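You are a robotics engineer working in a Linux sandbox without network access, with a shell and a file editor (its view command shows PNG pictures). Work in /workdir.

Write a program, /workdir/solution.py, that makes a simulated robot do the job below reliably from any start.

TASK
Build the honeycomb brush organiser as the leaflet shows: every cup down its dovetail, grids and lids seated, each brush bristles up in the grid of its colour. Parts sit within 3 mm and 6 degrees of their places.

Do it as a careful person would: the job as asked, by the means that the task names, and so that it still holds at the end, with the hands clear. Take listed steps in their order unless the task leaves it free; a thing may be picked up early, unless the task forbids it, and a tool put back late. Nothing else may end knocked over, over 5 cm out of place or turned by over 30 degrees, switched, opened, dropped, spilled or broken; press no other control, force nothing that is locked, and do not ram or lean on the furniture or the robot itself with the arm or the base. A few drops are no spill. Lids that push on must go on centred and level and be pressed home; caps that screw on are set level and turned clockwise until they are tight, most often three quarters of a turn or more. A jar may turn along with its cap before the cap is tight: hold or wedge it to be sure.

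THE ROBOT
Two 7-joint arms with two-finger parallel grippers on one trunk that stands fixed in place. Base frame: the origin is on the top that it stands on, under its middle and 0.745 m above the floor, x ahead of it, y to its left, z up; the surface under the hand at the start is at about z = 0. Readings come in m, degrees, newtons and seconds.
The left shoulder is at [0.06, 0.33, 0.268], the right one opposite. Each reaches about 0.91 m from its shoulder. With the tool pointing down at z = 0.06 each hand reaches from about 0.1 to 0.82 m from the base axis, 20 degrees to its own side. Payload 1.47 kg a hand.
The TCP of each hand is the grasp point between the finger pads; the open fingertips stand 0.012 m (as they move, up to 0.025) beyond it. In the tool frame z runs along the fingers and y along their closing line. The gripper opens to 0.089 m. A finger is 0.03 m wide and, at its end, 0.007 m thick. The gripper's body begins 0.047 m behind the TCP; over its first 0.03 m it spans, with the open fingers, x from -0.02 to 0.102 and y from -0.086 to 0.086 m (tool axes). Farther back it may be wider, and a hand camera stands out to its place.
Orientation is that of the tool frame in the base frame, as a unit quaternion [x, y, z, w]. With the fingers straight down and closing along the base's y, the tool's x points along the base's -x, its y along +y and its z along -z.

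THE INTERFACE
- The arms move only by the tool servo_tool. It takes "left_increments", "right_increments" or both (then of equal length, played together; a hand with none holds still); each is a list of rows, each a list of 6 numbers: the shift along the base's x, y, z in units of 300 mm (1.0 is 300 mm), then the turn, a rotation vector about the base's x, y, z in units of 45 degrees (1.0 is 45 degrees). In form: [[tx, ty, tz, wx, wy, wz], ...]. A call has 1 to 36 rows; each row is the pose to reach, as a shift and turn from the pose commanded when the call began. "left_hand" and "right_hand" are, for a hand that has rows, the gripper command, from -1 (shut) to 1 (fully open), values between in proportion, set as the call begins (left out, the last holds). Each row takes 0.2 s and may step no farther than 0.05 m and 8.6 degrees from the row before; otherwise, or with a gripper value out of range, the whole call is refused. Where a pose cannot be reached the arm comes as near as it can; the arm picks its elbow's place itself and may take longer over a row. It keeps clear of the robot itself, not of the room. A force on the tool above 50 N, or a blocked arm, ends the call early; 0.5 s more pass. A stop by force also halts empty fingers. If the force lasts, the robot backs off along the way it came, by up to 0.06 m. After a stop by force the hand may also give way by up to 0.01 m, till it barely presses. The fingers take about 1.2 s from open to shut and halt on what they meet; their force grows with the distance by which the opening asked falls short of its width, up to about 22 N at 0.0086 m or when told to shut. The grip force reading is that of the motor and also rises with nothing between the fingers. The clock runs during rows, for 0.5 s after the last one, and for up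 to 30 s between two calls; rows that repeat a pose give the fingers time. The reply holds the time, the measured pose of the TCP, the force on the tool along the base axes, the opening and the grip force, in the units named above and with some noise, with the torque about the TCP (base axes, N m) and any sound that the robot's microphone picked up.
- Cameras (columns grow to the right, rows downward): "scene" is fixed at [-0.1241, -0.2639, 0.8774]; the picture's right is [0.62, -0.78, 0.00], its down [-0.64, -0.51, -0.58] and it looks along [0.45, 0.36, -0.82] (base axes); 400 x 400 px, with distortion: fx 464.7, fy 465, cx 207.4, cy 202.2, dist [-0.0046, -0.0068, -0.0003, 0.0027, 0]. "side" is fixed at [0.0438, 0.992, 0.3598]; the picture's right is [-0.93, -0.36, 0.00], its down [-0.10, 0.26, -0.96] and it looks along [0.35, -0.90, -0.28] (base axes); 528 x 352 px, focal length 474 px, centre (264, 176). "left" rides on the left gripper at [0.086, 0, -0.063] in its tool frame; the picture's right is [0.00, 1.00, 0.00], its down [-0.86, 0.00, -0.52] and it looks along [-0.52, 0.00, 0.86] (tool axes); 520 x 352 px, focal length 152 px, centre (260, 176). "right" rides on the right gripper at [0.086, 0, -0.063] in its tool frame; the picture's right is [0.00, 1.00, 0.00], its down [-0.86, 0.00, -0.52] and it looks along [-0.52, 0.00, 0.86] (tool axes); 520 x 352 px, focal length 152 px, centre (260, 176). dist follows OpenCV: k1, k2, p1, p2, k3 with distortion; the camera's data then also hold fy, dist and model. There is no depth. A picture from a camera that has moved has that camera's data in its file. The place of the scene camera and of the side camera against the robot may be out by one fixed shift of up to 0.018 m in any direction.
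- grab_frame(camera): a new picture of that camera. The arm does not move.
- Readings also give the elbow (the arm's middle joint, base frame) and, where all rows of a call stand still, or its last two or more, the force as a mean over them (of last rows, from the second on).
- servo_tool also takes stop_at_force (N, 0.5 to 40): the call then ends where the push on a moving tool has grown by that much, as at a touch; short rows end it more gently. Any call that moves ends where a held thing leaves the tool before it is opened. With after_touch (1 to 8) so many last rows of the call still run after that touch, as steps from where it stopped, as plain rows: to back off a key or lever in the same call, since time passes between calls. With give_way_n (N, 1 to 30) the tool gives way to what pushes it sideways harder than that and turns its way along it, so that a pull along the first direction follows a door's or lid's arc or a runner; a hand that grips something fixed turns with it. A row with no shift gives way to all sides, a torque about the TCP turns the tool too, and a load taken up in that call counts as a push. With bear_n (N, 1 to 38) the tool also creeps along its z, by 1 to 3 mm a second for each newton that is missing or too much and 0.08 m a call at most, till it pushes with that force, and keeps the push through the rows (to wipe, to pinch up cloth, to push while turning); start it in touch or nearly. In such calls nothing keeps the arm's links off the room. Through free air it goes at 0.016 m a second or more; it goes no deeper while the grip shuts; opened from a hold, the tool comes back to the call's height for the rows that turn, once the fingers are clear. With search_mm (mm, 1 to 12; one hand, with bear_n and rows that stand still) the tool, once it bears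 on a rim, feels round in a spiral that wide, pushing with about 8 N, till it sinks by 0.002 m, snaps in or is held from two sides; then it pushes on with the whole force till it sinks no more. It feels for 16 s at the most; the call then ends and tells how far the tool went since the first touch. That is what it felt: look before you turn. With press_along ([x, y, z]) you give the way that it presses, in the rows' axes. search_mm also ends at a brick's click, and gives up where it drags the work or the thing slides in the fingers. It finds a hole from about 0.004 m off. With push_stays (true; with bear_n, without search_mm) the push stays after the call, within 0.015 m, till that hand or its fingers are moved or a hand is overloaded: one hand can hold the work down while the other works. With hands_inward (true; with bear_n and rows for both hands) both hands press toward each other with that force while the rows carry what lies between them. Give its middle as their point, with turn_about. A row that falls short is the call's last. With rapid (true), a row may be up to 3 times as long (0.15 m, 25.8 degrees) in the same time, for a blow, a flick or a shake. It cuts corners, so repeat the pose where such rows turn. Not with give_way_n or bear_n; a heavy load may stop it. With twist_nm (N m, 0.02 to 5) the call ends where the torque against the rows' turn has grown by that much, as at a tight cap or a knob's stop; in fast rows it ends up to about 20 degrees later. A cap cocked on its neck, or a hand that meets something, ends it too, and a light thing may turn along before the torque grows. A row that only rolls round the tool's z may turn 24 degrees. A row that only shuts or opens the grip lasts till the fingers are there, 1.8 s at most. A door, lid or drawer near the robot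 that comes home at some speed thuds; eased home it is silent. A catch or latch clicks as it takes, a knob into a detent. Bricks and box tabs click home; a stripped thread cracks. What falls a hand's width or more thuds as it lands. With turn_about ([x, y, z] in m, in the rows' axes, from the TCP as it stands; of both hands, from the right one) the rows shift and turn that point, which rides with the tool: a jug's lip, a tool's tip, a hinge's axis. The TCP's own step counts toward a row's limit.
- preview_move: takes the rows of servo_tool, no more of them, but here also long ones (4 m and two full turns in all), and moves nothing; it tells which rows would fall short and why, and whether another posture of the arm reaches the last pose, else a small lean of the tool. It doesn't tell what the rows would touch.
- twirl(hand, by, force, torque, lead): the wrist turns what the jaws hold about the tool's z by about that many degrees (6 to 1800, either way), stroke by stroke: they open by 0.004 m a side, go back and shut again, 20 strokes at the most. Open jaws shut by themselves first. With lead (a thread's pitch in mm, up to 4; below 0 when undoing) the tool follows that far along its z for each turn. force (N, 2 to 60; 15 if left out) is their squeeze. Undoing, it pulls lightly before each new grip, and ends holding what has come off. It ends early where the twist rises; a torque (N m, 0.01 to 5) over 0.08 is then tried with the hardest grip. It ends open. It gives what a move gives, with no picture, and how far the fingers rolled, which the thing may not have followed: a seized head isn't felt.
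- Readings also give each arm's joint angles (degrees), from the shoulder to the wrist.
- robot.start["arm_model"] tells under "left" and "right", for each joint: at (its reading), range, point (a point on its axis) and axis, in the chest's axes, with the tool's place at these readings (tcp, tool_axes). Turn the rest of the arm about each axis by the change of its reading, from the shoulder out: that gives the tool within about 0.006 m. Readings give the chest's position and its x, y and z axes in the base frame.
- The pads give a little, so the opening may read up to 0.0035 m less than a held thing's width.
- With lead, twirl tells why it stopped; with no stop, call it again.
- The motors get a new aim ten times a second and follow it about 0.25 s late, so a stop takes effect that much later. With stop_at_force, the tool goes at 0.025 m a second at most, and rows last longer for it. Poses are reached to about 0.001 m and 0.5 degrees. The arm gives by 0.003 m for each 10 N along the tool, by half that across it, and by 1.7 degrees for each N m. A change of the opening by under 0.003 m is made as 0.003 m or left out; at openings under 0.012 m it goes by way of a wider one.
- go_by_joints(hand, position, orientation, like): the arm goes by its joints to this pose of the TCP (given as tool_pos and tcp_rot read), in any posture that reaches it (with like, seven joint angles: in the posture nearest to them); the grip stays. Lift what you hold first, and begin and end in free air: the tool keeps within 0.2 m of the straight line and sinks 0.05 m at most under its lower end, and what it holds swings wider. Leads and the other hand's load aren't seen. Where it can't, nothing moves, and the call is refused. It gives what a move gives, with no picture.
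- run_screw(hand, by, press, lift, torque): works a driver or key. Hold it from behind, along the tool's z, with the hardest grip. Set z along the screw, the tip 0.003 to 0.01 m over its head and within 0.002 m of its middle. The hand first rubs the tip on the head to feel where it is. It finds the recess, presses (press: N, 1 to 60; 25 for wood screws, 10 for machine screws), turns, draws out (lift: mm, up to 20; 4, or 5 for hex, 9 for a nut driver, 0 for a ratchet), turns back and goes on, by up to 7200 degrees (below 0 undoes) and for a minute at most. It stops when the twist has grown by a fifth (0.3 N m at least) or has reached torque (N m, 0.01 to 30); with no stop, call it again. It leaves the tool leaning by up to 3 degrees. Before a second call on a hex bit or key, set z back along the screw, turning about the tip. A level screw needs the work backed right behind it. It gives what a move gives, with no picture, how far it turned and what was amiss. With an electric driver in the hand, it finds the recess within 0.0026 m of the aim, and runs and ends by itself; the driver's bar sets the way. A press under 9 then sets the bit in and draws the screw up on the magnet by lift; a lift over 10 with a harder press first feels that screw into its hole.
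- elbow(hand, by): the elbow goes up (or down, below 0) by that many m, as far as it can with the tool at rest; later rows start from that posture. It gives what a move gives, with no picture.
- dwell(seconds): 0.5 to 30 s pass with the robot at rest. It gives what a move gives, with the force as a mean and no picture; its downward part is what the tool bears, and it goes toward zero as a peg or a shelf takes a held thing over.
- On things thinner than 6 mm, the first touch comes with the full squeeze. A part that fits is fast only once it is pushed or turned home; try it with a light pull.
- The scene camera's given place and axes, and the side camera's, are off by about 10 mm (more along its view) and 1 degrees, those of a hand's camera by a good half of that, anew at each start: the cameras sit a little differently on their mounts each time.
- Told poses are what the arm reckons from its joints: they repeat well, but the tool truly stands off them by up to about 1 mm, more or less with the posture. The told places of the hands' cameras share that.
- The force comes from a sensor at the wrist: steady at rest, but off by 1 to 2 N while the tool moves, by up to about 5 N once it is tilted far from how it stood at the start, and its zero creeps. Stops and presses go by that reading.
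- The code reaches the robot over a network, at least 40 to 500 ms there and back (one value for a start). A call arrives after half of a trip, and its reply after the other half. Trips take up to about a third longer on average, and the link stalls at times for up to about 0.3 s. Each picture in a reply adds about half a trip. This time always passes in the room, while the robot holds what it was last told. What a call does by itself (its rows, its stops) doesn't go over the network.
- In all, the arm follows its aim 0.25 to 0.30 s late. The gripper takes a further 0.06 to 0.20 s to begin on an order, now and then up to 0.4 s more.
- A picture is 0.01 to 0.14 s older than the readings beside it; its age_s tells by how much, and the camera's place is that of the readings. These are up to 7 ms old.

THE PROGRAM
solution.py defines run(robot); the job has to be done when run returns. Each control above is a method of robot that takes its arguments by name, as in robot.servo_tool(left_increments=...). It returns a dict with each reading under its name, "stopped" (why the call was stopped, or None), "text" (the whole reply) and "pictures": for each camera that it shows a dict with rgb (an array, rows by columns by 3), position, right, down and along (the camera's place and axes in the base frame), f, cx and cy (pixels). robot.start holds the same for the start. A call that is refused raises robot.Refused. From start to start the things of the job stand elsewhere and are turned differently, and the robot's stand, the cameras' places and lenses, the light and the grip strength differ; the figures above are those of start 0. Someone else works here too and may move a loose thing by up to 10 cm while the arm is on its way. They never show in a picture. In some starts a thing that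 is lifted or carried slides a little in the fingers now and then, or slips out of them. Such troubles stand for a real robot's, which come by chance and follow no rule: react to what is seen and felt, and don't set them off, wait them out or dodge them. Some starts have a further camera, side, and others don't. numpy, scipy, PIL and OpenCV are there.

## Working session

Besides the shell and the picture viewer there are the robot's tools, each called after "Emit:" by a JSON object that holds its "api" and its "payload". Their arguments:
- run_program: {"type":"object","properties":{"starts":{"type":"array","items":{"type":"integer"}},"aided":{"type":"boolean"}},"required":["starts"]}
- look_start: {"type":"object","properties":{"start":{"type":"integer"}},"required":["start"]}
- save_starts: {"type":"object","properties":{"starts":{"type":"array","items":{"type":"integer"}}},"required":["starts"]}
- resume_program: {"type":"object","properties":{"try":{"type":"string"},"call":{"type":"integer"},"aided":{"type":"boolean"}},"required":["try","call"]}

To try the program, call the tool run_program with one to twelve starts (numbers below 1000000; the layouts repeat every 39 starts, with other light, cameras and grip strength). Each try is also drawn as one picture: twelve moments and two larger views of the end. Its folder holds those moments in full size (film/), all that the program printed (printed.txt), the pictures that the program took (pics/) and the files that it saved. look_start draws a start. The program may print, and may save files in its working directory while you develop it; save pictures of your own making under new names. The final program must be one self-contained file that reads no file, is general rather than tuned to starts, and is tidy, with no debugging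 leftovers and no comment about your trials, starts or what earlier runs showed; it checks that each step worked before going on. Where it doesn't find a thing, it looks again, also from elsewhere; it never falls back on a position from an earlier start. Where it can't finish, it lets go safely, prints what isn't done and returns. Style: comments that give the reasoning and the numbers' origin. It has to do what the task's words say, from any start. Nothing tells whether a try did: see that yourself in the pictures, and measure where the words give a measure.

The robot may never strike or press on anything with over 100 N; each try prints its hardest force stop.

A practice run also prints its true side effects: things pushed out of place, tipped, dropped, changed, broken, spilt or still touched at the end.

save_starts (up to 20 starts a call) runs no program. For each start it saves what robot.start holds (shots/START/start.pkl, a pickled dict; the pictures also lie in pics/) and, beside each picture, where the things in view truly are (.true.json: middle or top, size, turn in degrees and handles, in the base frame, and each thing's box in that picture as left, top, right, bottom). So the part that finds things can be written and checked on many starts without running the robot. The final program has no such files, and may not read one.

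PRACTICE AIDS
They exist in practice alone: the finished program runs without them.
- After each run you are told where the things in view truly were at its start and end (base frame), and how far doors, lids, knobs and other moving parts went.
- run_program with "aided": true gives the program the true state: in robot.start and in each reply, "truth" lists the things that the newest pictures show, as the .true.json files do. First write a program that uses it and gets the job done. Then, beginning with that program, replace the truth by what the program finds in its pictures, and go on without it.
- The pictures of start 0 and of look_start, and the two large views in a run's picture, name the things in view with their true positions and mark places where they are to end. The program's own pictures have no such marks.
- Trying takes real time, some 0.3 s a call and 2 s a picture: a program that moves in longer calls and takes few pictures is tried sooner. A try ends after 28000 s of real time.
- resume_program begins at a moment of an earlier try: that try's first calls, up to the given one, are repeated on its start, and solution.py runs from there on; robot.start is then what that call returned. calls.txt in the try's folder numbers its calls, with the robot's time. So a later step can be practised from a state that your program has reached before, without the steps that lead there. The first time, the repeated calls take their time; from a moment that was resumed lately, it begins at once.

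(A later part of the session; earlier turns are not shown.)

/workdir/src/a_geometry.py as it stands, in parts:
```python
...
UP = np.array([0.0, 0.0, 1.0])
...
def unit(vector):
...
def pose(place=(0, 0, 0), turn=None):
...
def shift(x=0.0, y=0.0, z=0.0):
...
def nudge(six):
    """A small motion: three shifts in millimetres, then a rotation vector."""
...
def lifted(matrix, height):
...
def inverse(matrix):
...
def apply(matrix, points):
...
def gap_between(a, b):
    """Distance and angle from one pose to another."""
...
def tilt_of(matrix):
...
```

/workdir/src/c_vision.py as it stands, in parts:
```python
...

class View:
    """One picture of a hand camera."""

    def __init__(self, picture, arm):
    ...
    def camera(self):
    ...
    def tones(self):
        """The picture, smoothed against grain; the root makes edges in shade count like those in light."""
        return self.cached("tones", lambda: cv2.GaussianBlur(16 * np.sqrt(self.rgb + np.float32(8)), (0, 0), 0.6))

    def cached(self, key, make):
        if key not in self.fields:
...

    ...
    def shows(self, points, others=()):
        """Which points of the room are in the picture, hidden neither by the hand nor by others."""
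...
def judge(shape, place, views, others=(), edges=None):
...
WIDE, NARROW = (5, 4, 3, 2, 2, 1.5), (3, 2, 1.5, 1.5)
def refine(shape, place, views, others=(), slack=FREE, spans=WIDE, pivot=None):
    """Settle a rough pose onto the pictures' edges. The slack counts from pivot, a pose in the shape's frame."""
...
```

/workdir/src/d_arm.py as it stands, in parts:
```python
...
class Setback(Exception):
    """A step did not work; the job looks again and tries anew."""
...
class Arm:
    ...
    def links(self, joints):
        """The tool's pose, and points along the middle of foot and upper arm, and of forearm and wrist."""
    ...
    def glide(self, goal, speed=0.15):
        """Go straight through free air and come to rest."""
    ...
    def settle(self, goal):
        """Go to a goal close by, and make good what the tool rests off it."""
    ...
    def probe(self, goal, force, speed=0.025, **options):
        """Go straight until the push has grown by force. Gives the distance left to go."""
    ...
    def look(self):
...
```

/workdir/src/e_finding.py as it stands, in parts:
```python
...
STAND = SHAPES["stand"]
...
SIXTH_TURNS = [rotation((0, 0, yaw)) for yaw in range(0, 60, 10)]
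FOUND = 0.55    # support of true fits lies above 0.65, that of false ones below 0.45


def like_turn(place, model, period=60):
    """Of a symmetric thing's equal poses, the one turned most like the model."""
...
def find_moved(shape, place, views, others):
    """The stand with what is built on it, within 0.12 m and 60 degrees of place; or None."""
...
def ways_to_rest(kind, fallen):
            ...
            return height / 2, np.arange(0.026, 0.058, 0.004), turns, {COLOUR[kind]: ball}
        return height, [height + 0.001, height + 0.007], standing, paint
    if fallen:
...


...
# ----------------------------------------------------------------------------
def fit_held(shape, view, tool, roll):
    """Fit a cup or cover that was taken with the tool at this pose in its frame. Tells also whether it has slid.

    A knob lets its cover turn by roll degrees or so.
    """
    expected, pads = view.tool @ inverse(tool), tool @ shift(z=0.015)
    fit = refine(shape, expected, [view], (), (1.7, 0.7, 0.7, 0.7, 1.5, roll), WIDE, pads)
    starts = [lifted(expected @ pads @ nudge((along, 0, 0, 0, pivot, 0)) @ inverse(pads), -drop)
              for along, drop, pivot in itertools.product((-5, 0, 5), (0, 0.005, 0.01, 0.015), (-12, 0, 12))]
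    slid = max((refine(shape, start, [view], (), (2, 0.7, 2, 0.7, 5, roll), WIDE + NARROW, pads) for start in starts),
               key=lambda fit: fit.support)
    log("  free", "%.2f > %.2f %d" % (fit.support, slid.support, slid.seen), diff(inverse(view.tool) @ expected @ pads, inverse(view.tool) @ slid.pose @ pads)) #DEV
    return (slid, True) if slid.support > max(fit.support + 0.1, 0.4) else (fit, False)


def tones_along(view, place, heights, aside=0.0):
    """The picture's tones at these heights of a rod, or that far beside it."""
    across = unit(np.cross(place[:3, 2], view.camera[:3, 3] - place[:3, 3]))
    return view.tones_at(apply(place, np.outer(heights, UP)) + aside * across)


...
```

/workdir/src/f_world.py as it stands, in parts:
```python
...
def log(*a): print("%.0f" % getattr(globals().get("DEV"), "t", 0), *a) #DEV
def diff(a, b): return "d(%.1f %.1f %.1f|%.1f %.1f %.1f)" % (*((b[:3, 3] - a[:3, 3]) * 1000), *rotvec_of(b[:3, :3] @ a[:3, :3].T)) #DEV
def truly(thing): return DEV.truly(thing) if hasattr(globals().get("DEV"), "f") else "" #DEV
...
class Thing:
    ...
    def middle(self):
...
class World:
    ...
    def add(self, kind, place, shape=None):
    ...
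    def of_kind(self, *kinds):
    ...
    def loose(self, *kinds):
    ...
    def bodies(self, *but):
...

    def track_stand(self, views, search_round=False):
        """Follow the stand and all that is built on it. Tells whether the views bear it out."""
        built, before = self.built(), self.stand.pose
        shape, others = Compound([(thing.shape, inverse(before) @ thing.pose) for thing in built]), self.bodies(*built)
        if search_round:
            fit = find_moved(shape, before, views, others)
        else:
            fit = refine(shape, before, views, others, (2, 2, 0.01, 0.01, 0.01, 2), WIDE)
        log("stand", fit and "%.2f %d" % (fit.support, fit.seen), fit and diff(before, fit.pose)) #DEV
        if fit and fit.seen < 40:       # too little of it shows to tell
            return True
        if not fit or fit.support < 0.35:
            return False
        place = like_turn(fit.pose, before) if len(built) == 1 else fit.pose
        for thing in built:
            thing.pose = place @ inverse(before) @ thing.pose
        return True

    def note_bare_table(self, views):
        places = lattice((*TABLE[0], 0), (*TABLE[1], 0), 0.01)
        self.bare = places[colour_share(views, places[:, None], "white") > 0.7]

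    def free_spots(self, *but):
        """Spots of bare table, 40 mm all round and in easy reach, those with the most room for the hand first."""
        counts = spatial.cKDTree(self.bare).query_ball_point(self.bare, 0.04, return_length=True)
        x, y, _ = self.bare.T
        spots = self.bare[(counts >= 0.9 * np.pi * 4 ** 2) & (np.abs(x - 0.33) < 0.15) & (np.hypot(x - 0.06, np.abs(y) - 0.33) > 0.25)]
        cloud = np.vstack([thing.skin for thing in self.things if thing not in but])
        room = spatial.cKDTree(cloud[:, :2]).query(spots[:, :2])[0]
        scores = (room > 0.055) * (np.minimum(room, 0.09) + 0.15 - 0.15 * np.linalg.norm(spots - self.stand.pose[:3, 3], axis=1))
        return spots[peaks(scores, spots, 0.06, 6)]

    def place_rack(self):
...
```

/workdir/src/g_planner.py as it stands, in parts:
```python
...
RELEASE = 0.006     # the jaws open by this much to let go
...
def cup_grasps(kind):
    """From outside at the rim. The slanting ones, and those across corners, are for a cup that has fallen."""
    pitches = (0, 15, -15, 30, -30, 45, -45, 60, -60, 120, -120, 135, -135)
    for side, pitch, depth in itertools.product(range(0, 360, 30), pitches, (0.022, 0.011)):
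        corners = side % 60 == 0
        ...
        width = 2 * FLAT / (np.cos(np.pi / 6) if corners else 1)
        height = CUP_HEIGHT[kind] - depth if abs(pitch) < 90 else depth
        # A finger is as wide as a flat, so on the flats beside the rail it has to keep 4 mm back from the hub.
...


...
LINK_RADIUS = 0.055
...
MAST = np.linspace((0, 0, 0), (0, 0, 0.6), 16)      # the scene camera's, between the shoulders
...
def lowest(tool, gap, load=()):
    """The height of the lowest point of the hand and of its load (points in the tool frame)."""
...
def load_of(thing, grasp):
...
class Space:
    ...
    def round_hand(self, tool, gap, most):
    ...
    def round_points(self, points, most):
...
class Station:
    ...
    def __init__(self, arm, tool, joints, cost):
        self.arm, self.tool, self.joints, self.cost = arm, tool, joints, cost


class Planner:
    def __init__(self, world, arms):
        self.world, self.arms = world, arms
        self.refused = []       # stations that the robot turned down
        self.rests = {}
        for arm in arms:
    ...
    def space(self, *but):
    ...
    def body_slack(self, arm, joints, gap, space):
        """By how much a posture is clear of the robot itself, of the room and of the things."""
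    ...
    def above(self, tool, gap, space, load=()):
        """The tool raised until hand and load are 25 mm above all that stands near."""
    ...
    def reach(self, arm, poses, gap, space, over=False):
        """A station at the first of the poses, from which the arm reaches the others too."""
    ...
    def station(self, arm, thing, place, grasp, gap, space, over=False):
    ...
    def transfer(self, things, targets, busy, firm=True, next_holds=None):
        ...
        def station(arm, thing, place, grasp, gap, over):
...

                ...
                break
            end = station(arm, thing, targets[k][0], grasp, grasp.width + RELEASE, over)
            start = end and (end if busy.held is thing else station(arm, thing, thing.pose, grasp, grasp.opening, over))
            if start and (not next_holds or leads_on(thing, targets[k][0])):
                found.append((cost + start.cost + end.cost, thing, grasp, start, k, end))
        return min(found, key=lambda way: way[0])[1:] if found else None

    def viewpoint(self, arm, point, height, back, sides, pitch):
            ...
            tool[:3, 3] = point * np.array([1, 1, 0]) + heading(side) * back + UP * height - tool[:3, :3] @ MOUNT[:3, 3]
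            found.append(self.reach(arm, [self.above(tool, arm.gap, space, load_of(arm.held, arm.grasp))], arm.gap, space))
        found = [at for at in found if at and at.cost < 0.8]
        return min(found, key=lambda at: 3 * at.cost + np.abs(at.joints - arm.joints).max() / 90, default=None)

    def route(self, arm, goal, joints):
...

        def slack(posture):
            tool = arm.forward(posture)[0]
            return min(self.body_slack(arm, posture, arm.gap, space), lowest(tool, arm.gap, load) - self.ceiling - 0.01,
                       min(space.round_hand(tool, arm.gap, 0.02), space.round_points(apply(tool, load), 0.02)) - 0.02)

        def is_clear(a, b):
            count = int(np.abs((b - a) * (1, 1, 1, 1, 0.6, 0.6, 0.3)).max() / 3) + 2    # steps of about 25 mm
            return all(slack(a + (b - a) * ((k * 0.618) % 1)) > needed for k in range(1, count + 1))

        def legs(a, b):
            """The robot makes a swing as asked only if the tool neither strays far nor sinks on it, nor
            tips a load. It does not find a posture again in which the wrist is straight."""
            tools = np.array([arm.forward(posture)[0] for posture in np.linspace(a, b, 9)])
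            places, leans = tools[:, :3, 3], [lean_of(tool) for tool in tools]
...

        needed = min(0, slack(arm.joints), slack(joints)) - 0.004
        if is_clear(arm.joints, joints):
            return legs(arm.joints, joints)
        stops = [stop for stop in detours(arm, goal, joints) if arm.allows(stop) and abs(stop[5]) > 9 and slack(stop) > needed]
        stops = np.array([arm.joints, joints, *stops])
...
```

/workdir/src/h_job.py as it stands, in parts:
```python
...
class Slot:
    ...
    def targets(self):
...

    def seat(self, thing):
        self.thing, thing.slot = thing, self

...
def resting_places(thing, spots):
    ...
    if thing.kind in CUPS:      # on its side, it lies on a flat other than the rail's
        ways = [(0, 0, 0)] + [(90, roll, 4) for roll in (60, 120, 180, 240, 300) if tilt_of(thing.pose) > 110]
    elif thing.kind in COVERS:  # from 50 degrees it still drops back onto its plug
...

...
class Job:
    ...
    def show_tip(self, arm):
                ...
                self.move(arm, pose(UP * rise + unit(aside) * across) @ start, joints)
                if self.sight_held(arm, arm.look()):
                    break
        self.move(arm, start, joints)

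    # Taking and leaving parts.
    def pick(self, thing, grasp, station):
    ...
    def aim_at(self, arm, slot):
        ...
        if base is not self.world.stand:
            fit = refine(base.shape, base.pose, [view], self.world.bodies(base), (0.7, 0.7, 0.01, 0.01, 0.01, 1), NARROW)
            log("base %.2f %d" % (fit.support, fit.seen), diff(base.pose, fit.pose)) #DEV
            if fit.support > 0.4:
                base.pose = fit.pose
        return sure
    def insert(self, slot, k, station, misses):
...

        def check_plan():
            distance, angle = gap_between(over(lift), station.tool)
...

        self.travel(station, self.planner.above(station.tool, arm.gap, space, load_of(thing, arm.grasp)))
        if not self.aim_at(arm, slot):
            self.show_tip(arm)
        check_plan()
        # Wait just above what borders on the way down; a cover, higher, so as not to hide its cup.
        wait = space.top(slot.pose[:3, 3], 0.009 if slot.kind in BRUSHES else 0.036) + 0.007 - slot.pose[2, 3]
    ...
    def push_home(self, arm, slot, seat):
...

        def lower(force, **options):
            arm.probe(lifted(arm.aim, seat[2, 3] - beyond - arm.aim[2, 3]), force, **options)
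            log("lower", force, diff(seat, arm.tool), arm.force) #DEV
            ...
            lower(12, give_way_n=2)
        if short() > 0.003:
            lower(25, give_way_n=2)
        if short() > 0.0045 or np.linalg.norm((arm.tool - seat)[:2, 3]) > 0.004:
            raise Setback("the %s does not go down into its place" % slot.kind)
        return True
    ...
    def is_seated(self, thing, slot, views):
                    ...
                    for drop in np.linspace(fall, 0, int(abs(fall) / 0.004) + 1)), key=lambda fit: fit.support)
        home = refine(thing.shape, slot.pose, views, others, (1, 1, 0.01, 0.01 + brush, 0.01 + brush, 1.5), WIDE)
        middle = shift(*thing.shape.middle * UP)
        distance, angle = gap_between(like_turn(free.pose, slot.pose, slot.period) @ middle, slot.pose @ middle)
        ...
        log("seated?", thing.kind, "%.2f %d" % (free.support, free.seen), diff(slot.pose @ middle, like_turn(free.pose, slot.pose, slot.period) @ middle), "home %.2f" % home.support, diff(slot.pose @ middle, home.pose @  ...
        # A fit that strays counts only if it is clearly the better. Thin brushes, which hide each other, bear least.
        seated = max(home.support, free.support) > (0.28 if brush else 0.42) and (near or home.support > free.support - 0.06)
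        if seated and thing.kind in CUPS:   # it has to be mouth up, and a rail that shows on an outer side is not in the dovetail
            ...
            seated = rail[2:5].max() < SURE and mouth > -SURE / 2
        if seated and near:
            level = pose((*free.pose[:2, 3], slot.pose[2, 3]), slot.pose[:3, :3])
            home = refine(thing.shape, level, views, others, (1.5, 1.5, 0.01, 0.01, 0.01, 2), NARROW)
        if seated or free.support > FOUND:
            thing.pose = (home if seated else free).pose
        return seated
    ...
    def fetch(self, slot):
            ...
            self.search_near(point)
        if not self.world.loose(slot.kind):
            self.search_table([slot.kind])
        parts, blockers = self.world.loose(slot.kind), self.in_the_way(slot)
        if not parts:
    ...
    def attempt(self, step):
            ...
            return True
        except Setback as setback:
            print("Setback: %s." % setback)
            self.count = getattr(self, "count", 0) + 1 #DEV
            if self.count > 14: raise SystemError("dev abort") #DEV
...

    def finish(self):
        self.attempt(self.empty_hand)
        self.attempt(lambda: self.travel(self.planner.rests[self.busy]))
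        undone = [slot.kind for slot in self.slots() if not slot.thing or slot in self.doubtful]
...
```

```bash
cd /workdir && ./py - <<'EOF'
from ed import *
# --- vision: one sharpness for all cameras
sub(V,'''class View:
    """One picture of a hand camera."""
''','''def with_even_blur(rgb):
    """A picture smoothed against grain, or sharpened, to a blur of 0.75 pixels; lenses range from 0.3 to 1.1.

    Its own blur shows in how much a further one flattens its strongest edges.
    """
    rgb = np.float32(rgb)
    fine, coarse = (np.hypot(*np.gradient(cv2.GaussianBlur(rgb.mean(axis=2), (0, 0), blur))) for blur in (0.5, 1.5))
    crest = (coarse >= np.percentile(coarse, 98)) & (coarse >= 0.97 * ndimage.maximum_filter(coarse, 3))
    ratio = max(1.3, np.median(ndimage.maximum_filter(fine, 3)[crest] / (coarse[crest] + 1e-6)))
    excess = max(0, (1.5 ** 2 - (0.5 * ratio) ** 2) / (ratio ** 2 - 1)) - 0.75 ** 2
    soft = cv2.GaussianBlur(rgb, (0, 0), np.sqrt(abs(excess)) + 1e-3)
    return soft if excess < 0 else np.maximum(2 * rgb - soft, 0)


class View:
    """One picture of a hand camera."""
''')
block(V,'''        """The picture, smoothed against grain;''','''    def cached(''','''        """The picture for finding edges; the root makes those in shade count like those in light."""
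        return self.cached("tones", lambda: 16 * np.sqrt(with_even_blur(self.rgb) + 8))

''')
# --- finding
sub(F,"return height, [height + 0.001, height + 0.007], standing, paint","return height, height + np.array([0.001, BOARD_TOP - 0.001, PLATE_TOP]), standing, paint")
block(F,'def fit_held(shape, view, tool, roll):','def tones_along(','''def fit_held(shape, view, tool, roll):
    """Fit a cup or cover that was taken with the tool at this pose in its frame. Tells also whether it has slid.

    A knob lets its cover turn by roll degrees or so.
    """
    expected, pads = view.tool @ inverse(tool), tool @ shift(z=0.015)
    fit = refine(shape, expected, [view], (), (1.7, 0.7, 0.7, 0.7, 1.5, roll), WIDE, pads)
    # First as far as it may slide by its weight, then as far as a knock may turn it.
    for drops, pivots in (((0, 0.005, 0.01, 0.015), (-12, 0, 12)), ((0, 0.008), range(-100, 101, 10))):
        starts = [lifted(expected @ pads @ nudge((along, 0, 0, 0, pivot, 0)) @ inverse(pads), -drop)
                  for along, drop, pivot in itertools.product((-5, 0, 5), drops, pivots)]
        slid = max((refine(shape, start, [view], (), (2, 0.7, 2, 0.7, 5, roll), WIDE + NARROW, pads) for start in starts),
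                   key=lambda fit: fit.support)
        log("  free", "%.2f > %.2f %d" % (fit.support, slid.support, slid.seen), diff(inverse(view.tool) @ expected @ pads, inverse(view.tool) @ slid.pose @ pads)) #DEV
        if max(fit.support, slid.support) > PLAUSIBLE:
            break
    return (slid, True) if slid.support > max(fit.support + 0.1, PLAUSIBLE) else (fit, False)


''')
sub(F,'''FOUND = 0.55    # support of true fits lies above 0.65, that of false ones below 0.45
''','''# The support of a true fit lies between 0.45 and 0.9. That of a false one is about 0.25, and up to 0.5 as a search's best.
PLAUSIBLE, FOUND = 0.4, 0.55
''')
# --- world
block(W,'    def track_stand(','    def note_bare_table(','''    def track_stand(self, views, search_round=False):
        """Follow the stand and all that is built on it. Tells whether the views bear it out.

        Cups swivel in their dovetails by up to 7 degrees, so the hub alone counts where enough of it shows.
        """
        built, stand = self.built(), self.stand
        whole = Compound([(thing.shape, inverse(stand.pose) @ thing.pose) for thing in built])

        def move_to(place):
            change = (like_turn(place, stand.pose) if len(built) == 1 else place) @ inverse(stand.pose)
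            for thing in built:
                thing.pose = change @ thing.pose

        if search_round:
            fit = find_moved(whole, stand.pose, views, self.bodies(*built))
            if not fit:
                return False
            move_to(fit.pose)
        hub = refine(STAND, stand.pose, views, self.bodies(stand), (2, 2, 0.01, 0.01, 0.01, 2))
        log("hub %.2f %d" % (hub.support, hub.seen), diff(stand.pose, hub.pose)) #DEV
        if hub.seen > 50 and hub.support > FOUND:
            move_to(hub.pose)
            return True
        fit = refine(whole, stand.pose, views, self.bodies(*built), (2, 2, 0.01, 0.01, 0.01, 0.01))
        log("whole %.2f %d" % (fit.support, fit.seen), diff(stand.pose, fit.pose)) #DEV
        if fit.seen < 40:       # too little of it shows to tell
            return True
        if fit.support > PLAUSIBLE and gap_between(fit.pose, stand.pose)[0] > 0.0015:    # more than the cups' play explains
            move_to(fit.pose)
        return fit.support > PLAUSIBLE - 0.05

''')
# --- planner
sub(P,'''    """From outside at the rim. The slanting ones, and those across corners, are for a cup that has fallen."""
    pitches = (0, 15, -15, 30, -30, 45, -45, 60, -60, 120, -120, 135, -135)
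''','''    """From outside at the rim. The slanting ones, and those across corners, are for a cup that has fallen;
    one that lies in a tight place is taken round its middle."""
    pitches = (0, 15, -15, 30, -30, 45, -45, 60, -60, 90, -90, 120, -120, 135, -135)
''')
sub(P,"height = CUP_HEIGHT[kind] - depth if abs(pitch) < 90 else depth","height = np.interp(abs(pitch), (60, 120), (CUP_HEIGHT[kind] - depth, depth))")
sub(P,'''            end = station(arm, thing, targets[k][0], grasp, grasp.width + RELEASE, over)
            start = end and (end if busy.held is thing else station(arm, thing, thing.pose, grasp, grasp.opening, over))
            if start and (not next_holds or leads_on(thing, targets[k][0])):
                found.append((cost + start.cost + end.cost, thing, grasp, start, k, end))
''','''            start = busy.held is thing or station(arm, thing, thing.pose, grasp, grasp.opening, over)
            end = start and station(arm, thing, targets[k][0], grasp, grasp.width + RELEASE, over)
            if end and (not next_holds or leads_on(thing, targets[k][0])):
                start = end if busy.held is thing else start
                found.append((cost + start.cost + end.cost, thing, grasp, start, k, end))
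''')
sub(P,'''            found.append(self.reach(arm, [self.above(tool, arm.gap, space, load_of(arm.held, arm.grasp))], arm.gap, space))
''','''            tool = self.above(tool, arm.gap, space, load_of(arm.held, arm.grasp))
            if space.round_hand(tool, arm.gap, 0.03) > 0.02:    # the leaflet stands higher than the hand rises
                found.append(self.reach(arm, [tool], arm.gap, space))
''')
block(P,'        def slack(posture):','        def legs(a, b):','''        def slack(posture):
            """What is to spare: for the hand, for its load, for the load beside the arm's own foot, and so on."""
            tool, upper, _ = arm.links(posture)
            carried = apply(tool, load)
            return np.array([space.round_hand(tool, arm.gap, 0.02) - 0.02, space.round_points(carried, 0.02) - 0.02,
                             spatial.distance.cdist(carried, np.vstack([upper, MAST])).min(initial=1) - 0.03 - LINK_RADIUS,
                             lowest(tool, arm.gap, load) - self.ceiling - 0.01, self.body_slack(arm, posture, arm.gap, space)])

        def is_clear(a, b):
            count = int(np.abs((b - a) * (1, 1, 1, 1, 0.6, 0.6, 0.3)).max() / 3) + 2    # steps of about 25 mm
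            return all(all(slack(a + (b - a) * ((k * 0.618) % 1)) > needed) for k in range(1, count + 1))

''')
sub(P,'''        needed = min(0, slack(arm.joints), slack(joints)) - 0.004
''','''        # The way may be as tight as its ends are, so long as the goal itself touches nothing.
        if slack(joints)[:3].min() < -0.018:
            return None
        needed = np.min([np.zeros(5), slack(arm.joints), slack(joints)], axis=0) - 0.004
''')
sub(P,"abs(stop[5]) > 9 and slack(stop) > needed]","abs(stop[5]) > 9 and all(slack(stop) > needed)]")
EOF
sed -n '/def follow_stand/,/def show_tip/p' src/h_job.py; cat tools/ed.py
```

```text
    def follow_stand(self, arm, view):
        if not self.world.track_stand([view]):
            self.rise(arm)
            self.world.track_stand(self.look_round(arm, self.world.stand.pose[:3, 3]), search_round=True)
            raise Setback("the stand is not where it was")

    def sight_held(self, arm, view):
        """Measure how the part sits in the fingers. Tells whether that is sure: a brush's tip has to show where it was expected."""
        thing, grasp, sure = arm.held, arm.grasp, True
        if arm.gap < grasp.width - 0.005:
            raise Setback("the fingers have closed further")
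        before = view.tool @ inverse(grasp.taken) #DEV
        if thing.kind in BRUSHES:
            thing.pose, tip = fit_held_brush(thing.shape, view, grasp.tool)
            sure = tip is not None and abs(tip) < 0.002
        else:
            # Each fit starts anew from how the part was taken, so that the pictures' errors do not add up.
            fit, slid = fit_held(thing.shape, view, grasp.taken, 5 if thing.kind in COVERS else 0.7)
            thing.pose = fit.pose
            if slid:
                grasp.taken = inverse(fit.pose) @ view.tool
                log("slid") #DEV
        log("held", thing.kind, diff(inverse(view.tool) @ before, inverse(view.tool) @ thing.pose), truly(thing)) #DEV
        grasp.tool = inverse(thing.pose) @ view.tool
        return sure

    def show_tip(self, arm):
P='src/g_planner.py'; J='src/h_job.py'; W='src/f_world.py'; A='src/d_arm.py'; F='src/e_finding.py'; V='src/c_vision.py'; S='src/b_shapes.py'; G='src/a_geometry.py'
def sub(path, old, new, count=1):
    s=open(path).read()
    assert old in s, (path, old[:80])
    open(path,'w').write(s.replace(old,new,count))
def block(path, first, after, new):
    """replace from first up to (not including) after"""
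    s=open(path).read(); i=s.index(first); j=s.index(after,i+1) if after else len(s)
    open(path,'w').write(s[:i]+new+s[j:])
```

```bash
cd /workdir && cat runs/021_start*/printed.txt runs/020_start*/printed.txt | awk '/  free/{m=($3>$5)?$3:$5} / held /{k=$3; if($4=="grid")k="grid"; if($4!="brush" && m>0.3){n[k]++; s[k]+=m; if(!(k in lo)||m<lo[k])lo[k]=m}} END{for(k in n) print k,n[k],s[k]/n[k],lo[k]}'; cat runs/021_start*/printed.txt | grep "seated?" | awk '{k=$3; o=0; if($4=="grid"||$4=="brush"){k=$4;o=1}; m=$(4+o); for(i=1;i<=NF;i++) if($i=="home") h=$(i+1); if(h>m)m=h; n[k]++; s[k]+=m; if(!(k in lo)||m<lo[k])lo[k]=m} END{for(k in n) print k,n[k],s[k]/n[k],lo[k]}'
```

```text
grid 61 0.706393 0.60
low 103 0.657379 0.44
tall 64 0.640781 0.49
lid 110 0.715818 0.57
go_by_joints 2 0.735 0.68
medium 55 0.677091 0.38
servo_tool 6 0.615 0.53
grid 25 0.6872 0.56
low 28 0.6575 0.41
tall 29 0.667241 0.45
lid 52 0.721731 0.51
medium 28 0.699643 0.46
brush 74 0.648649 0.46
```

```bash
cd /workdir && ./py - <<'EOF'
from ed import *
sub(J,'''    def seat(self, thing):
''','''    def settle(self, views, others):
        """Fit a part within the play that it has in this place. From a single start, the fit might
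        take the inner edge of a cup's 2.5 mm wall for the outer."""
        shape, lean = SHAPES[self.kind], 1 if self.kind in BRUSHES else 0.01
        starts = [self.pose @ shift(*aside) for aside in [(0, 0), *polygon(0.002, 4)]]
        fits = [refine(shape, start, views, others, (1, 1, 0.01, lean, lean, 1.5), NARROW) for start in starts]
        fits = [fit for fit in fits if gap_between(fit.pose, self.pose)[0] < 0.004] or [judge(shape, self.pose, views, others)]
        return max(fits, key=lambda fit: fit.support - 15 * gap_between(fit.pose, self.pose)[0])

    def seat(self, thing):
''')
sub(J,'''        """Measure how the part sits in the fingers. Tells whether that is sure: a brush's tip has to show where it was expected."""
        thing, grasp, sure = arm.held, arm.grasp, True
''','''        """Measure how the part sits in the fingers. Tells whether that is sure; a brush's tip has to be where expected."""
        thing, grasp = arm.held, arm.grasp
''')
sub(J,'''            thing.pose = fit.pose
            if slid:
''','''            thing.pose, sure = fit.pose, fit.support > PLAUSIBLE - 0.05
            if slid:
''')
block(J,'    def show_tip(self, arm):','    # Taking and leaving parts.','''    def show_held(self, arm):
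        """Hold the part at other places until it stands out against what lies behind it. Tells whether it did."""
        start, joints, sure = arm.aim, arm.joints, False
        aside = np.cross(UP, start[:3, 0])
        for rise, across in ((0.04, 0), (0.02, 0.05), (0.02, -0.05), (0.08, 0), (0.06, 0.1), (0.06, -0.1)):
            with contextlib.suppress(Unreachable):
                if not sure:
                    self.move(arm, pose(UP * rise + unit(aside) * across) @ start, joints)
                    sure = self.sight_held(arm, arm.look())
        self.move(arm, start, joints)
        return sure

''')
sub(J,'''        self.sight_held(arm, arm.look())
        arm.glide(lifted(place @ grasp.tool, 0.025), 0.1)
        arm.probe(lifted(place @ grasp.tool, -0.001), 3)
''','''        sure = self.sight_held(arm, arm.look())
        station.check(place @ grasp.tool)
        if sure:
            arm.glide(lifted(place @ grasp.tool, 0.025), 0.1)
        arm.probe(lifted(place @ grasp.tool, -0.001), 3)
''')
sub(J,'''            fit = refine(base.shape, base.pose, [view], self.world.bodies(base), (0.7, 0.7, 0.01, 0.01, 0.01, 1), NARROW)
            log("base %.2f %d" % (fit.support, fit.seen), diff(base.pose, fit.pose)) #DEV
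            if fit.support > 0.4:
''','''            fit = slot.base.settle([view], self.world.bodies(base))
            log("base %.2f %d" % (fit.support, fit.seen), diff(base.pose, fit.pose), truly(Thing(base.kind, fit.pose))) #DEV
            if fit.support > PLAUSIBLE and fit.seen > 15:
''')
block(J,'        def check_plan():','        self.travel(station, self.planner.above(station.tool, arm.gap, space, load_of(thing, arm.grasp)))','')
sub(J,'''        if not self.aim_at(arm, slot):
            self.show_tip(arm)
        check_plan()
''','''        if not (self.aim_at(arm, slot) or self.show_held(arm) or thing.kind in BRUSHES):
            raise Setback("the %s does not show in the fingers as it should" % thing.kind)
        station.check(over(lift))
''')
sub(J,'''            self.aim_at(arm, slot)
            check_plan()
''','''            self.aim_at(arm, slot)
            station.check(over(lift))
''')
sub(P,'''        self.arm, self.tool, self.joints, self.cost = arm, tool, joints, cost
''','''        self.arm, self.tool, self.joints, self.cost = arm, tool, joints, cost

    def check(self, tool):
        """A pose worked out from newer pictures has to be near the one for which there is known to be room."""
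        distance, angle = gap_between(tool, self.tool)
        if distance > 0.008 or angle > 8:
            raise Setback("the part or its place has shifted")
''')
sub(J,'''        if short() > 0.003:
            lower(25, give_way_n=2)
        if short() > 0.0045 or np.linalg.norm((arm.tool - seat)[:2, 3]) > 0.004:
''','''        if short() > 0.003 and not guided():
            lower(25, give_way_n=2)
        if short() > 0.0045 and not guided() or np.linalg.norm((arm.tool - seat)[:2, 3]) > 0.004:
''')
sub(J,'''        def lower(force, **options):
            arm.probe(lifted(arm.aim, seat[2, 3] - beyond''','''        def guided():
            """A cup with its whole rail in the dovetail slides home by itself, however it binds in the hand."""
            return slot.kind in CUPS and height() < HUB_TOP - PLATE_TOP - RAIL_TOP + 0.003

        def lower(force, **options):
            arm.probe(lifted(arm.aim, seat[2, 3] - beyond''')
sub(J,'''        home = refine(thing.shape, slot.pose, views, others, (1, 1, 0.01, 0.01 + brush, 0.01 + brush, 1.5), WIDE)
''','''        home = slot.settle(views, others)
''')
sub(J,"> (0.28 if brush else 0.42) and","> PLAUSIBLE - 0.1 * brush and")
sub(J,'''        if seated and near:
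            level = pose((*free.pose[:2, 3], slot.pose[2, 3]), slot.pose[:3, :3])
            home = refine(thing.shape, level, views, others, (1.5, 1.5, 0.01, 0.01, 0.01, 2), NARROW)
        if seated or free.support > FOUND:
''','''        if seated or free.support > PLAUSIBLE:
''')
sub(J,'''        if not self.world.loose(slot.kind):
            self.search_table([slot.kind])
''','''        for thing in self.in_the_way(slot):     # one that slipped, or was doubted, may be in its place after all
            if thing.kind == slot.kind and self.is_seated(thing, slot, self.look_over(self.busy, thing.middle)):
                return slot.seat(thing)
        if not self.world.loose(slot.kind):
            self.search_table([slot.kind])
''')
sub(J,'''        except Setback as setback:
            print("Setback: %s." % setback)
            self.count''','''        except (Setback, ValueError) as setback:    # a fit that has nothing to go by fails with the latter
            print("Setback: %s." % setback)
            if isinstance(setback, ValueError): print("CRASH", _tb.format_exc()) #DEV
            self.count''')
sub(J,'''    def finish(self):
''','''    def finish(self):
        self.attempt(self.recover)
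''')
sub(J,"for roll in (60, 120, 180, 240, 300) if tilt_of(thing.pose) > 110]","for roll in (60, 120, 180, 240, 300) if tilt_of(thing.pose) > 45]")
EOF
sed -n 1,106p src/a_geometry.py | grep -n "def shift" -A3; grep -n "0\.35\|0\.42\|0\.55" src/*.py | grep -v DEV | cut -c1-170
```

```text
53:def shift(x=0.0, y=0.0, z=0.0):
54-    return pose((x, y, z))
55-
56-
src/c_vision.py:9:PALETTE = {"pink": ((-35, 18), (0.13, 2), ANY), "tan": ((-75, -45), (0.1, 0.42), ANY),
src/c_vision.py:12:           "white": (ANY, (0, 0.1), (-0.85, 2)), "dark grey": (ANY, (0, 0.2), (-4, -0.35)),
src/c_vision.py:13:           "black": (ANY, (0, 0.35), (-4, -0.8))}
src/e_finding.py:10:PLAUSIBLE, FOUND = 0.4, 0.55
src/e_finding.py:71:def nearest(views, point, most, within=0.42):
src/e_finding.py:80:    shape, places = SHAPES["leaflet"], lattice((0.42, 0.0, 0), (0.6, 0.44, 0), 0.004)
src/e_finding.py:85:    return fit if fit.support > 0.35 else None      # its thin lines bear less than a body's edges
src/e_finding.py:226:        votes.append((fit.support - 0.35) * fit.seen)
src/f_world.py:87:        for (fallen, enough), kind in itertools.product(((False, 0.55), (True, 0.42)), KIT):
src/f_world.py:112:            if fit.seen > 40 and fit.support < 0.35:
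src/h_job.py:259:        if fit.support < 0.35:
```

```bash
cd /workdir && ./py - <<'EOF'
from ed import *
sub(J,'''        fits = [fit for fit in fits if gap_between(fit.pose, self.pose)[0] < 0.004] or [judge(shape, self.pose, views, others)]
        return max(fits, key=lambda fit: fit.support - 15 * gap_between(fit.pose, self.pose)[0])
''','''        fits = [fit for fit in fits if self.distance(fit.pose) < 0.004] or [judge(shape, self.pose, views, others)]
        return max(fits, key=lambda fit: fit.support - 15 * self.distance(fit.pose))    # the nearer, in a near tie
''')
sub(J,'''    def settle(self, views, others):
''','''    def distance(self, place):
        """How far the middle of a part at place is from where it belongs."""
        middle = UP * SHAPES[self.kind].middle[2]
        return np.linalg.norm(apply(place, middle) - apply(self.pose, middle))

    def settle(self, views, others):
''')
block(J,'        middle = shift(*thing.shape.middle * UP)','        # A fit that strays counts only','''        angle = tilt_of(free.pose) if brush else gap_between(like_turn(free.pose, slot.pose, slot.period), slot.pose)[1]
        near = slot.distance(free.pose) < 0.004 and angle < 5
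        middle = shift(*thing.shape.middle * UP) #DEV
        log("seated?", thing.kind, "%.2f %d" % (free.support, free.seen), diff(slot.pose @ middle, like_turn(free.pose, slot.pose, slot.period) @ middle), "home %.2f" % home.support, diff(slot.pose @ middle, home.pose @ middle)) #DEV
''')
sub(J,"self.look_over(self.busy, thing.middle)):\n                return slot.seat","self.look_over(self.arms[0], thing.middle)):\n                return slot.seat")
sub(F,"PLAUSIBLE, FOUND = 0.4, 0.55","REFUTED, PLAUSIBLE, FOUND = 0.35, 0.4, 0.55")
sub(J,"fit.support > PLAUSIBLE - 0.05","fit.support > REFUTED"); sub(J,"if fit.support < 0.35:","if fit.support < REFUTED:")
sub(W,"fit.support > PLAUSIBLE - 0.05","fit.support > REFUTED"); sub(W,"fit.support < 0.35","fit.support < REFUTED")
sub(W,"((False, 0.55), (True, 0.42))","((False, FOUND), (True, PLAUSIBLE + 0.02))")
sub(F,"(fit.support - 0.35) * fit.seen","(fit.support - REFUTED) * fit.seen")
EOF
cat > /tmp/d1.py <<'EOF'
from lib import *
def terr(k,p,tr):
    m=apply(p,(.0031 if k in CUPS else 0,0,SHAPES[k].middle[2])); c=[x for x in tr if kind_of(x)==k]
    if not c: return np.full(3,np.nan),0
    x=min(c,key=lambda x:np.linalg.norm(m-x['centre'])); return (x['centre']-m)*1000,x['tilt']
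# base fits
for d in sys.argv[1:]:
    C,A,V,stand=resurvey(d); E=[]
    for v in V:
        r=C[v.n][2]; s=r.get('snap')
        if not s or s['held'] not in COVERS or np.linalg.norm((v.tool-stand)[:2,3])>.08: continue
        W=World(); 
        for k,p,b in s['things']:
            th=W.add(k,p); th.b=b
            if k=='stand': W.stand=th
        steps=leaflet_steps(W.stand)
        for sl in sum(steps,[]):
            c=[th for th in W.of_kind(sl.kind) if sl.base.thing and th.b and not th.slot and np.linalg.norm((th.pose-sl.pose)[:3,3])<.008]
            if c: sl.seat(c[0])
        h=W.add(s['held'],v.tool@inverse(s['grasp']))
        W.track_stand([v])
        sl=min(sum(steps[:3],[]),key=lambda sl:np.linalg.norm((sl.pose-h.pose)[:2,3]))
        if not sl.thing: continue
        f=sl.settle([v],W.bodies(sl.thing))
        e,_=terr(sl.kind,f.pose,r['truth']); o,_=terr(sl.kind,sl.thing.pose,r['truth']); n,_=terr(sl.kind,sl.pose,r['truth']); he,_=terr(s['held'],h.pose,r['truth'])
        print('=',d[-2:],'%.0f'%v.t,sl.kind,'%.2f %d'%(f.support,f.seen),'new',e[:2].round(1),'old',o[:2].round(1),'nom',n[:2].round(1),'held',he[:2].round(1))
EOF
./py /tmp/d1.py runs/021_start{22,4} | grep "^=" | awk 'NR%2' | head -40
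./py - <<'EOF'
from lib import *
import time
C,A,V,stand=resurvey('runs/021_start4')
for t in (196,219,243,265,404):
    v=min(V,key=lambda v:abs(v.t-t)); r=C[v.n][2]; s=r['snap']; t0=time.time()
    f,slid=fit_held(SHAPES['tall'],v,s['taken'],.7)
    x=min([x for x in r['truth'] if 'tall' in x['name']],key=lambda x:np.linalg.norm(v.tool[:3,3]-x['centre']))
    print(t,'%.2f'%f.support,slid,'tilt %.0f/%d'%(tilt_of(f.pose),x['tilt']),(x['centre']-apply(f.pose,(.0031,0,.046)))*1000,'%.1fs'%(time.time()-t0))
EOF
```

```text
= 22 489 low 0.61 41 new [-0.9 -0.4] old [-0.3  0.8] nom [0.2 0.2] held [ -97.6 -238.3]
= 22 521 tall 0.67 46 new [-0.7  0.2] old [-1.5  5.7] nom [-0.7  1.3] held [-1.9  0.2]
= 22 573 tall 0.66 49 new [-0.1 -0.3] old [-1.1  4. ] nom [-0.2 -0.4] held [-0.7 -0.5]
= 22 622 tall 0.60 50 new [-0.3 -0.3] old [-0.7  4. ] nom [ 0.2 -0.4] held [ 0.1 -0.9]
= 22 670 tall 0.61 50 new [-0.6 -0.4] old [-0.6  3.9] nom [ 0.3 -0.5] held [-0.  -0.6]
= 22 748 tall 0.64 49 new [-0.7 -0.8] old [-0.9  4. ] nom [ 0.  -0.4] held [-1.  -0.1]
= 22 798 tall 0.61 48 new [-1.3 -0.4] old [-1.  4.] nom [-0.1 -0.4] held [-0.4 -0.4]
= 22 849 tall 0.62 50 new [-0.9 -0.8] old [-1.   3.9] nom [-0.1 -0.5] held [-0.7 -0.4]
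= 22 900 tall 0.62 50 new [-0.5 -0.6] old [-1.8  1.9] nom [-0.8 -2.4] held [-0.2 -0.9]
= 22 962 tall 0.60 56 new [-0.6  0. ] old [-0.4 -0.3] nom [-0.5 -0. ] held [-0.  -1.2]
= 22 993 low 0.57 47 new [-0.4 50. ] old [-0.6 50.3] nom [-0.3 50. ] held [-2.6 -0.7]
= 22 998 low 0.56 27 new [-2.6 49.7] old [ 0.1 50.6] nom [-0.2 50.4] held [-2.9 -0.3]
= 22 1030 medium 0.65 34 new [-1.2 -0.1] old [-0.7  0.4] nom [-0.5  0.5] held [-1.1  0.2]
= 22 1065 medium 0.63 62 new [-0.2  0.7] old [-0.5  0.7] nom [-1.   0.8] held [-48.2  31.9]
= t4 932 low 0.66 46 new [ 0.2 -0.2] old [ 0.4 -0.4] nom [ 0.2 -1.1] held [0.1 0.4]
= t4 972 medium 0.65 31 new [ 0.1 -0.5] old [ 0.3 -0.3] nom [-0.  -0.4] held [-1.4  0.6]
= t4 1015 low 0.68 44 new [-19.1  44.9] old [-18.5  44.8] nom [-19.1  45.3] held [-17.3  53.3]
= t4 1025 low 0.62 47 new [-18.7  45.4] old [-18.5  44.8] nom [-18.9  45.5] held [-15.4  52.6]
= t4 1063 tall 0.88 54 new [0.4 0.5] old [0.  0.4] nom [ 0.3 -0.4] held [0.2 0.5]
= t4 1107 medium 0.75 67 new [-0.4  0.5] old [-0.   0.4] nom [-0.6  0.5] held [-75.1  60.3]
= t4 1149 tall 0.78 60 new [-0.   0.3] old [0.3 1. ] nom [ 0.6 -0. ] held [-0.3 -1.5]
0   free 0.24 > 0.28 67 d(0.7 -0.1 -0.1|0.2 11.6 0.2)
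0   free 0.24 > 0.40 25 d(0.8 -0.1 0.0|-0.0 -101.5 0.1)
196 0.40 True tilt 101/30 [ -5.594 -31.297  -2.865] 1.0s
0   free 0.21 > 0.24 75 d(-2.1 0.1 -1.3|-0.0 -10.7 0.0)
0   free 0.21 > 0.42 23 d(-1.7 0.2 3.5|0.1 -103.2 0.3)
219 0.42 True tilt 103/55 [ -3.722 -24.566   7.323] 1.0s
0   free 0.16 > 0.20 77 d(5.7 0.4 0.2|-0.1 -12.5 -0.2)
0   free 0.16 > 0.44 23 d(-1.5 0.0 3.2|-0.0 -102.1 -0.1)
243 0.44 True tilt 102/67 [ -3.489 -21.59   10.653] 1.0s
0   free 0.20 > 0.24 69 d(1.9 -0.5 -1.3|0.0 1.7 -0.2)
0   free 0.20 > 0.49 28 d(5.4 -0.2 -1.4|-0.0 -99.3 0.2)
265 0.49 True tilt 99/87 [ -3.288 -17.82    4.844] 1.1s
0   free 0.79 > 0.80 69 d(0.6 0.6 -0.7|-0.1 -0.1 -0.2)
404 0.79 False tilt 0/0 [-0.641  0.244 -1.617] 0.3s
```

```bash
cd /workdir && ./py - <<'EOF' | grep -v free
from lib import *
import time
C,A,V,stand=resurvey('runs/021_start4'); ims=[]
for t in (196,219,243,265):
    v=min(V,key=lambda v:abs(v.t-t)); r=C[v.n][2]; s=r['snap']; t0=time.time()
    tool=s['taken']; expected,pads=v.tool@inverse(tool),tool@shift(z=.015); shape=SHAPES['tall']
    x=min([x for x in r['truth'] if 'tall' in x['name']],key=lambda x:np.linalg.norm(v.tool[:3,3]-x['centre']))
    best=None
    for sg in (1,-1):
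        P=expected@pads@nudge((0,0,0,0,sg*x['tilt'],0))@inverse(pads)
        P[:3,3]+=x['centre']-apply(P,(.0031,0,.046))
        f=refine(shape,P,[v],(),(2,.7,2,.7,5,.7),WIDE+NARROW,pads)
        print(t,sg,'%.2f %d'%(f.support,f.seen),diff(inverse(v.tool)@expected@pads,inverse(v.tool)@f.pose@pads))
        if not best or f.support>best.support: best=f
    ims.append(draw(v,[(shape,best.pose)],2)[100:600,320:720])
montage(ims,'v/a.png',4)
EOF
```

```text
196 1 0.76 87 d(10.2 0.8 -13.7|0.2 30.0 0.0)
196 -1 0.24 88 d(22.4 1.1 3.5|0.2 -33.4 -0.1)
219 1 0.72 105 d(3.8 0.5 -22.3|-0.6 54.3 0.1)
219 -1 0.41 77 d(27.7 0.9 6.1|-0.0 -57.0 -0.8)
243 1 0.72 107 d(0.1 0.4 -24.8|-0.8 67.4 -0.1)
243 -1 0.35 37 d(26.4 0.7 5.3|-0.0 -64.4 -0.1)
265 1 0.73 47 d(-8.4 0.7 -25.6|-0.3 87.3 0.1)
265 -1 0.53 38 d(20.6 1.3 9.9|-0.2 -86.9 0.3)
```

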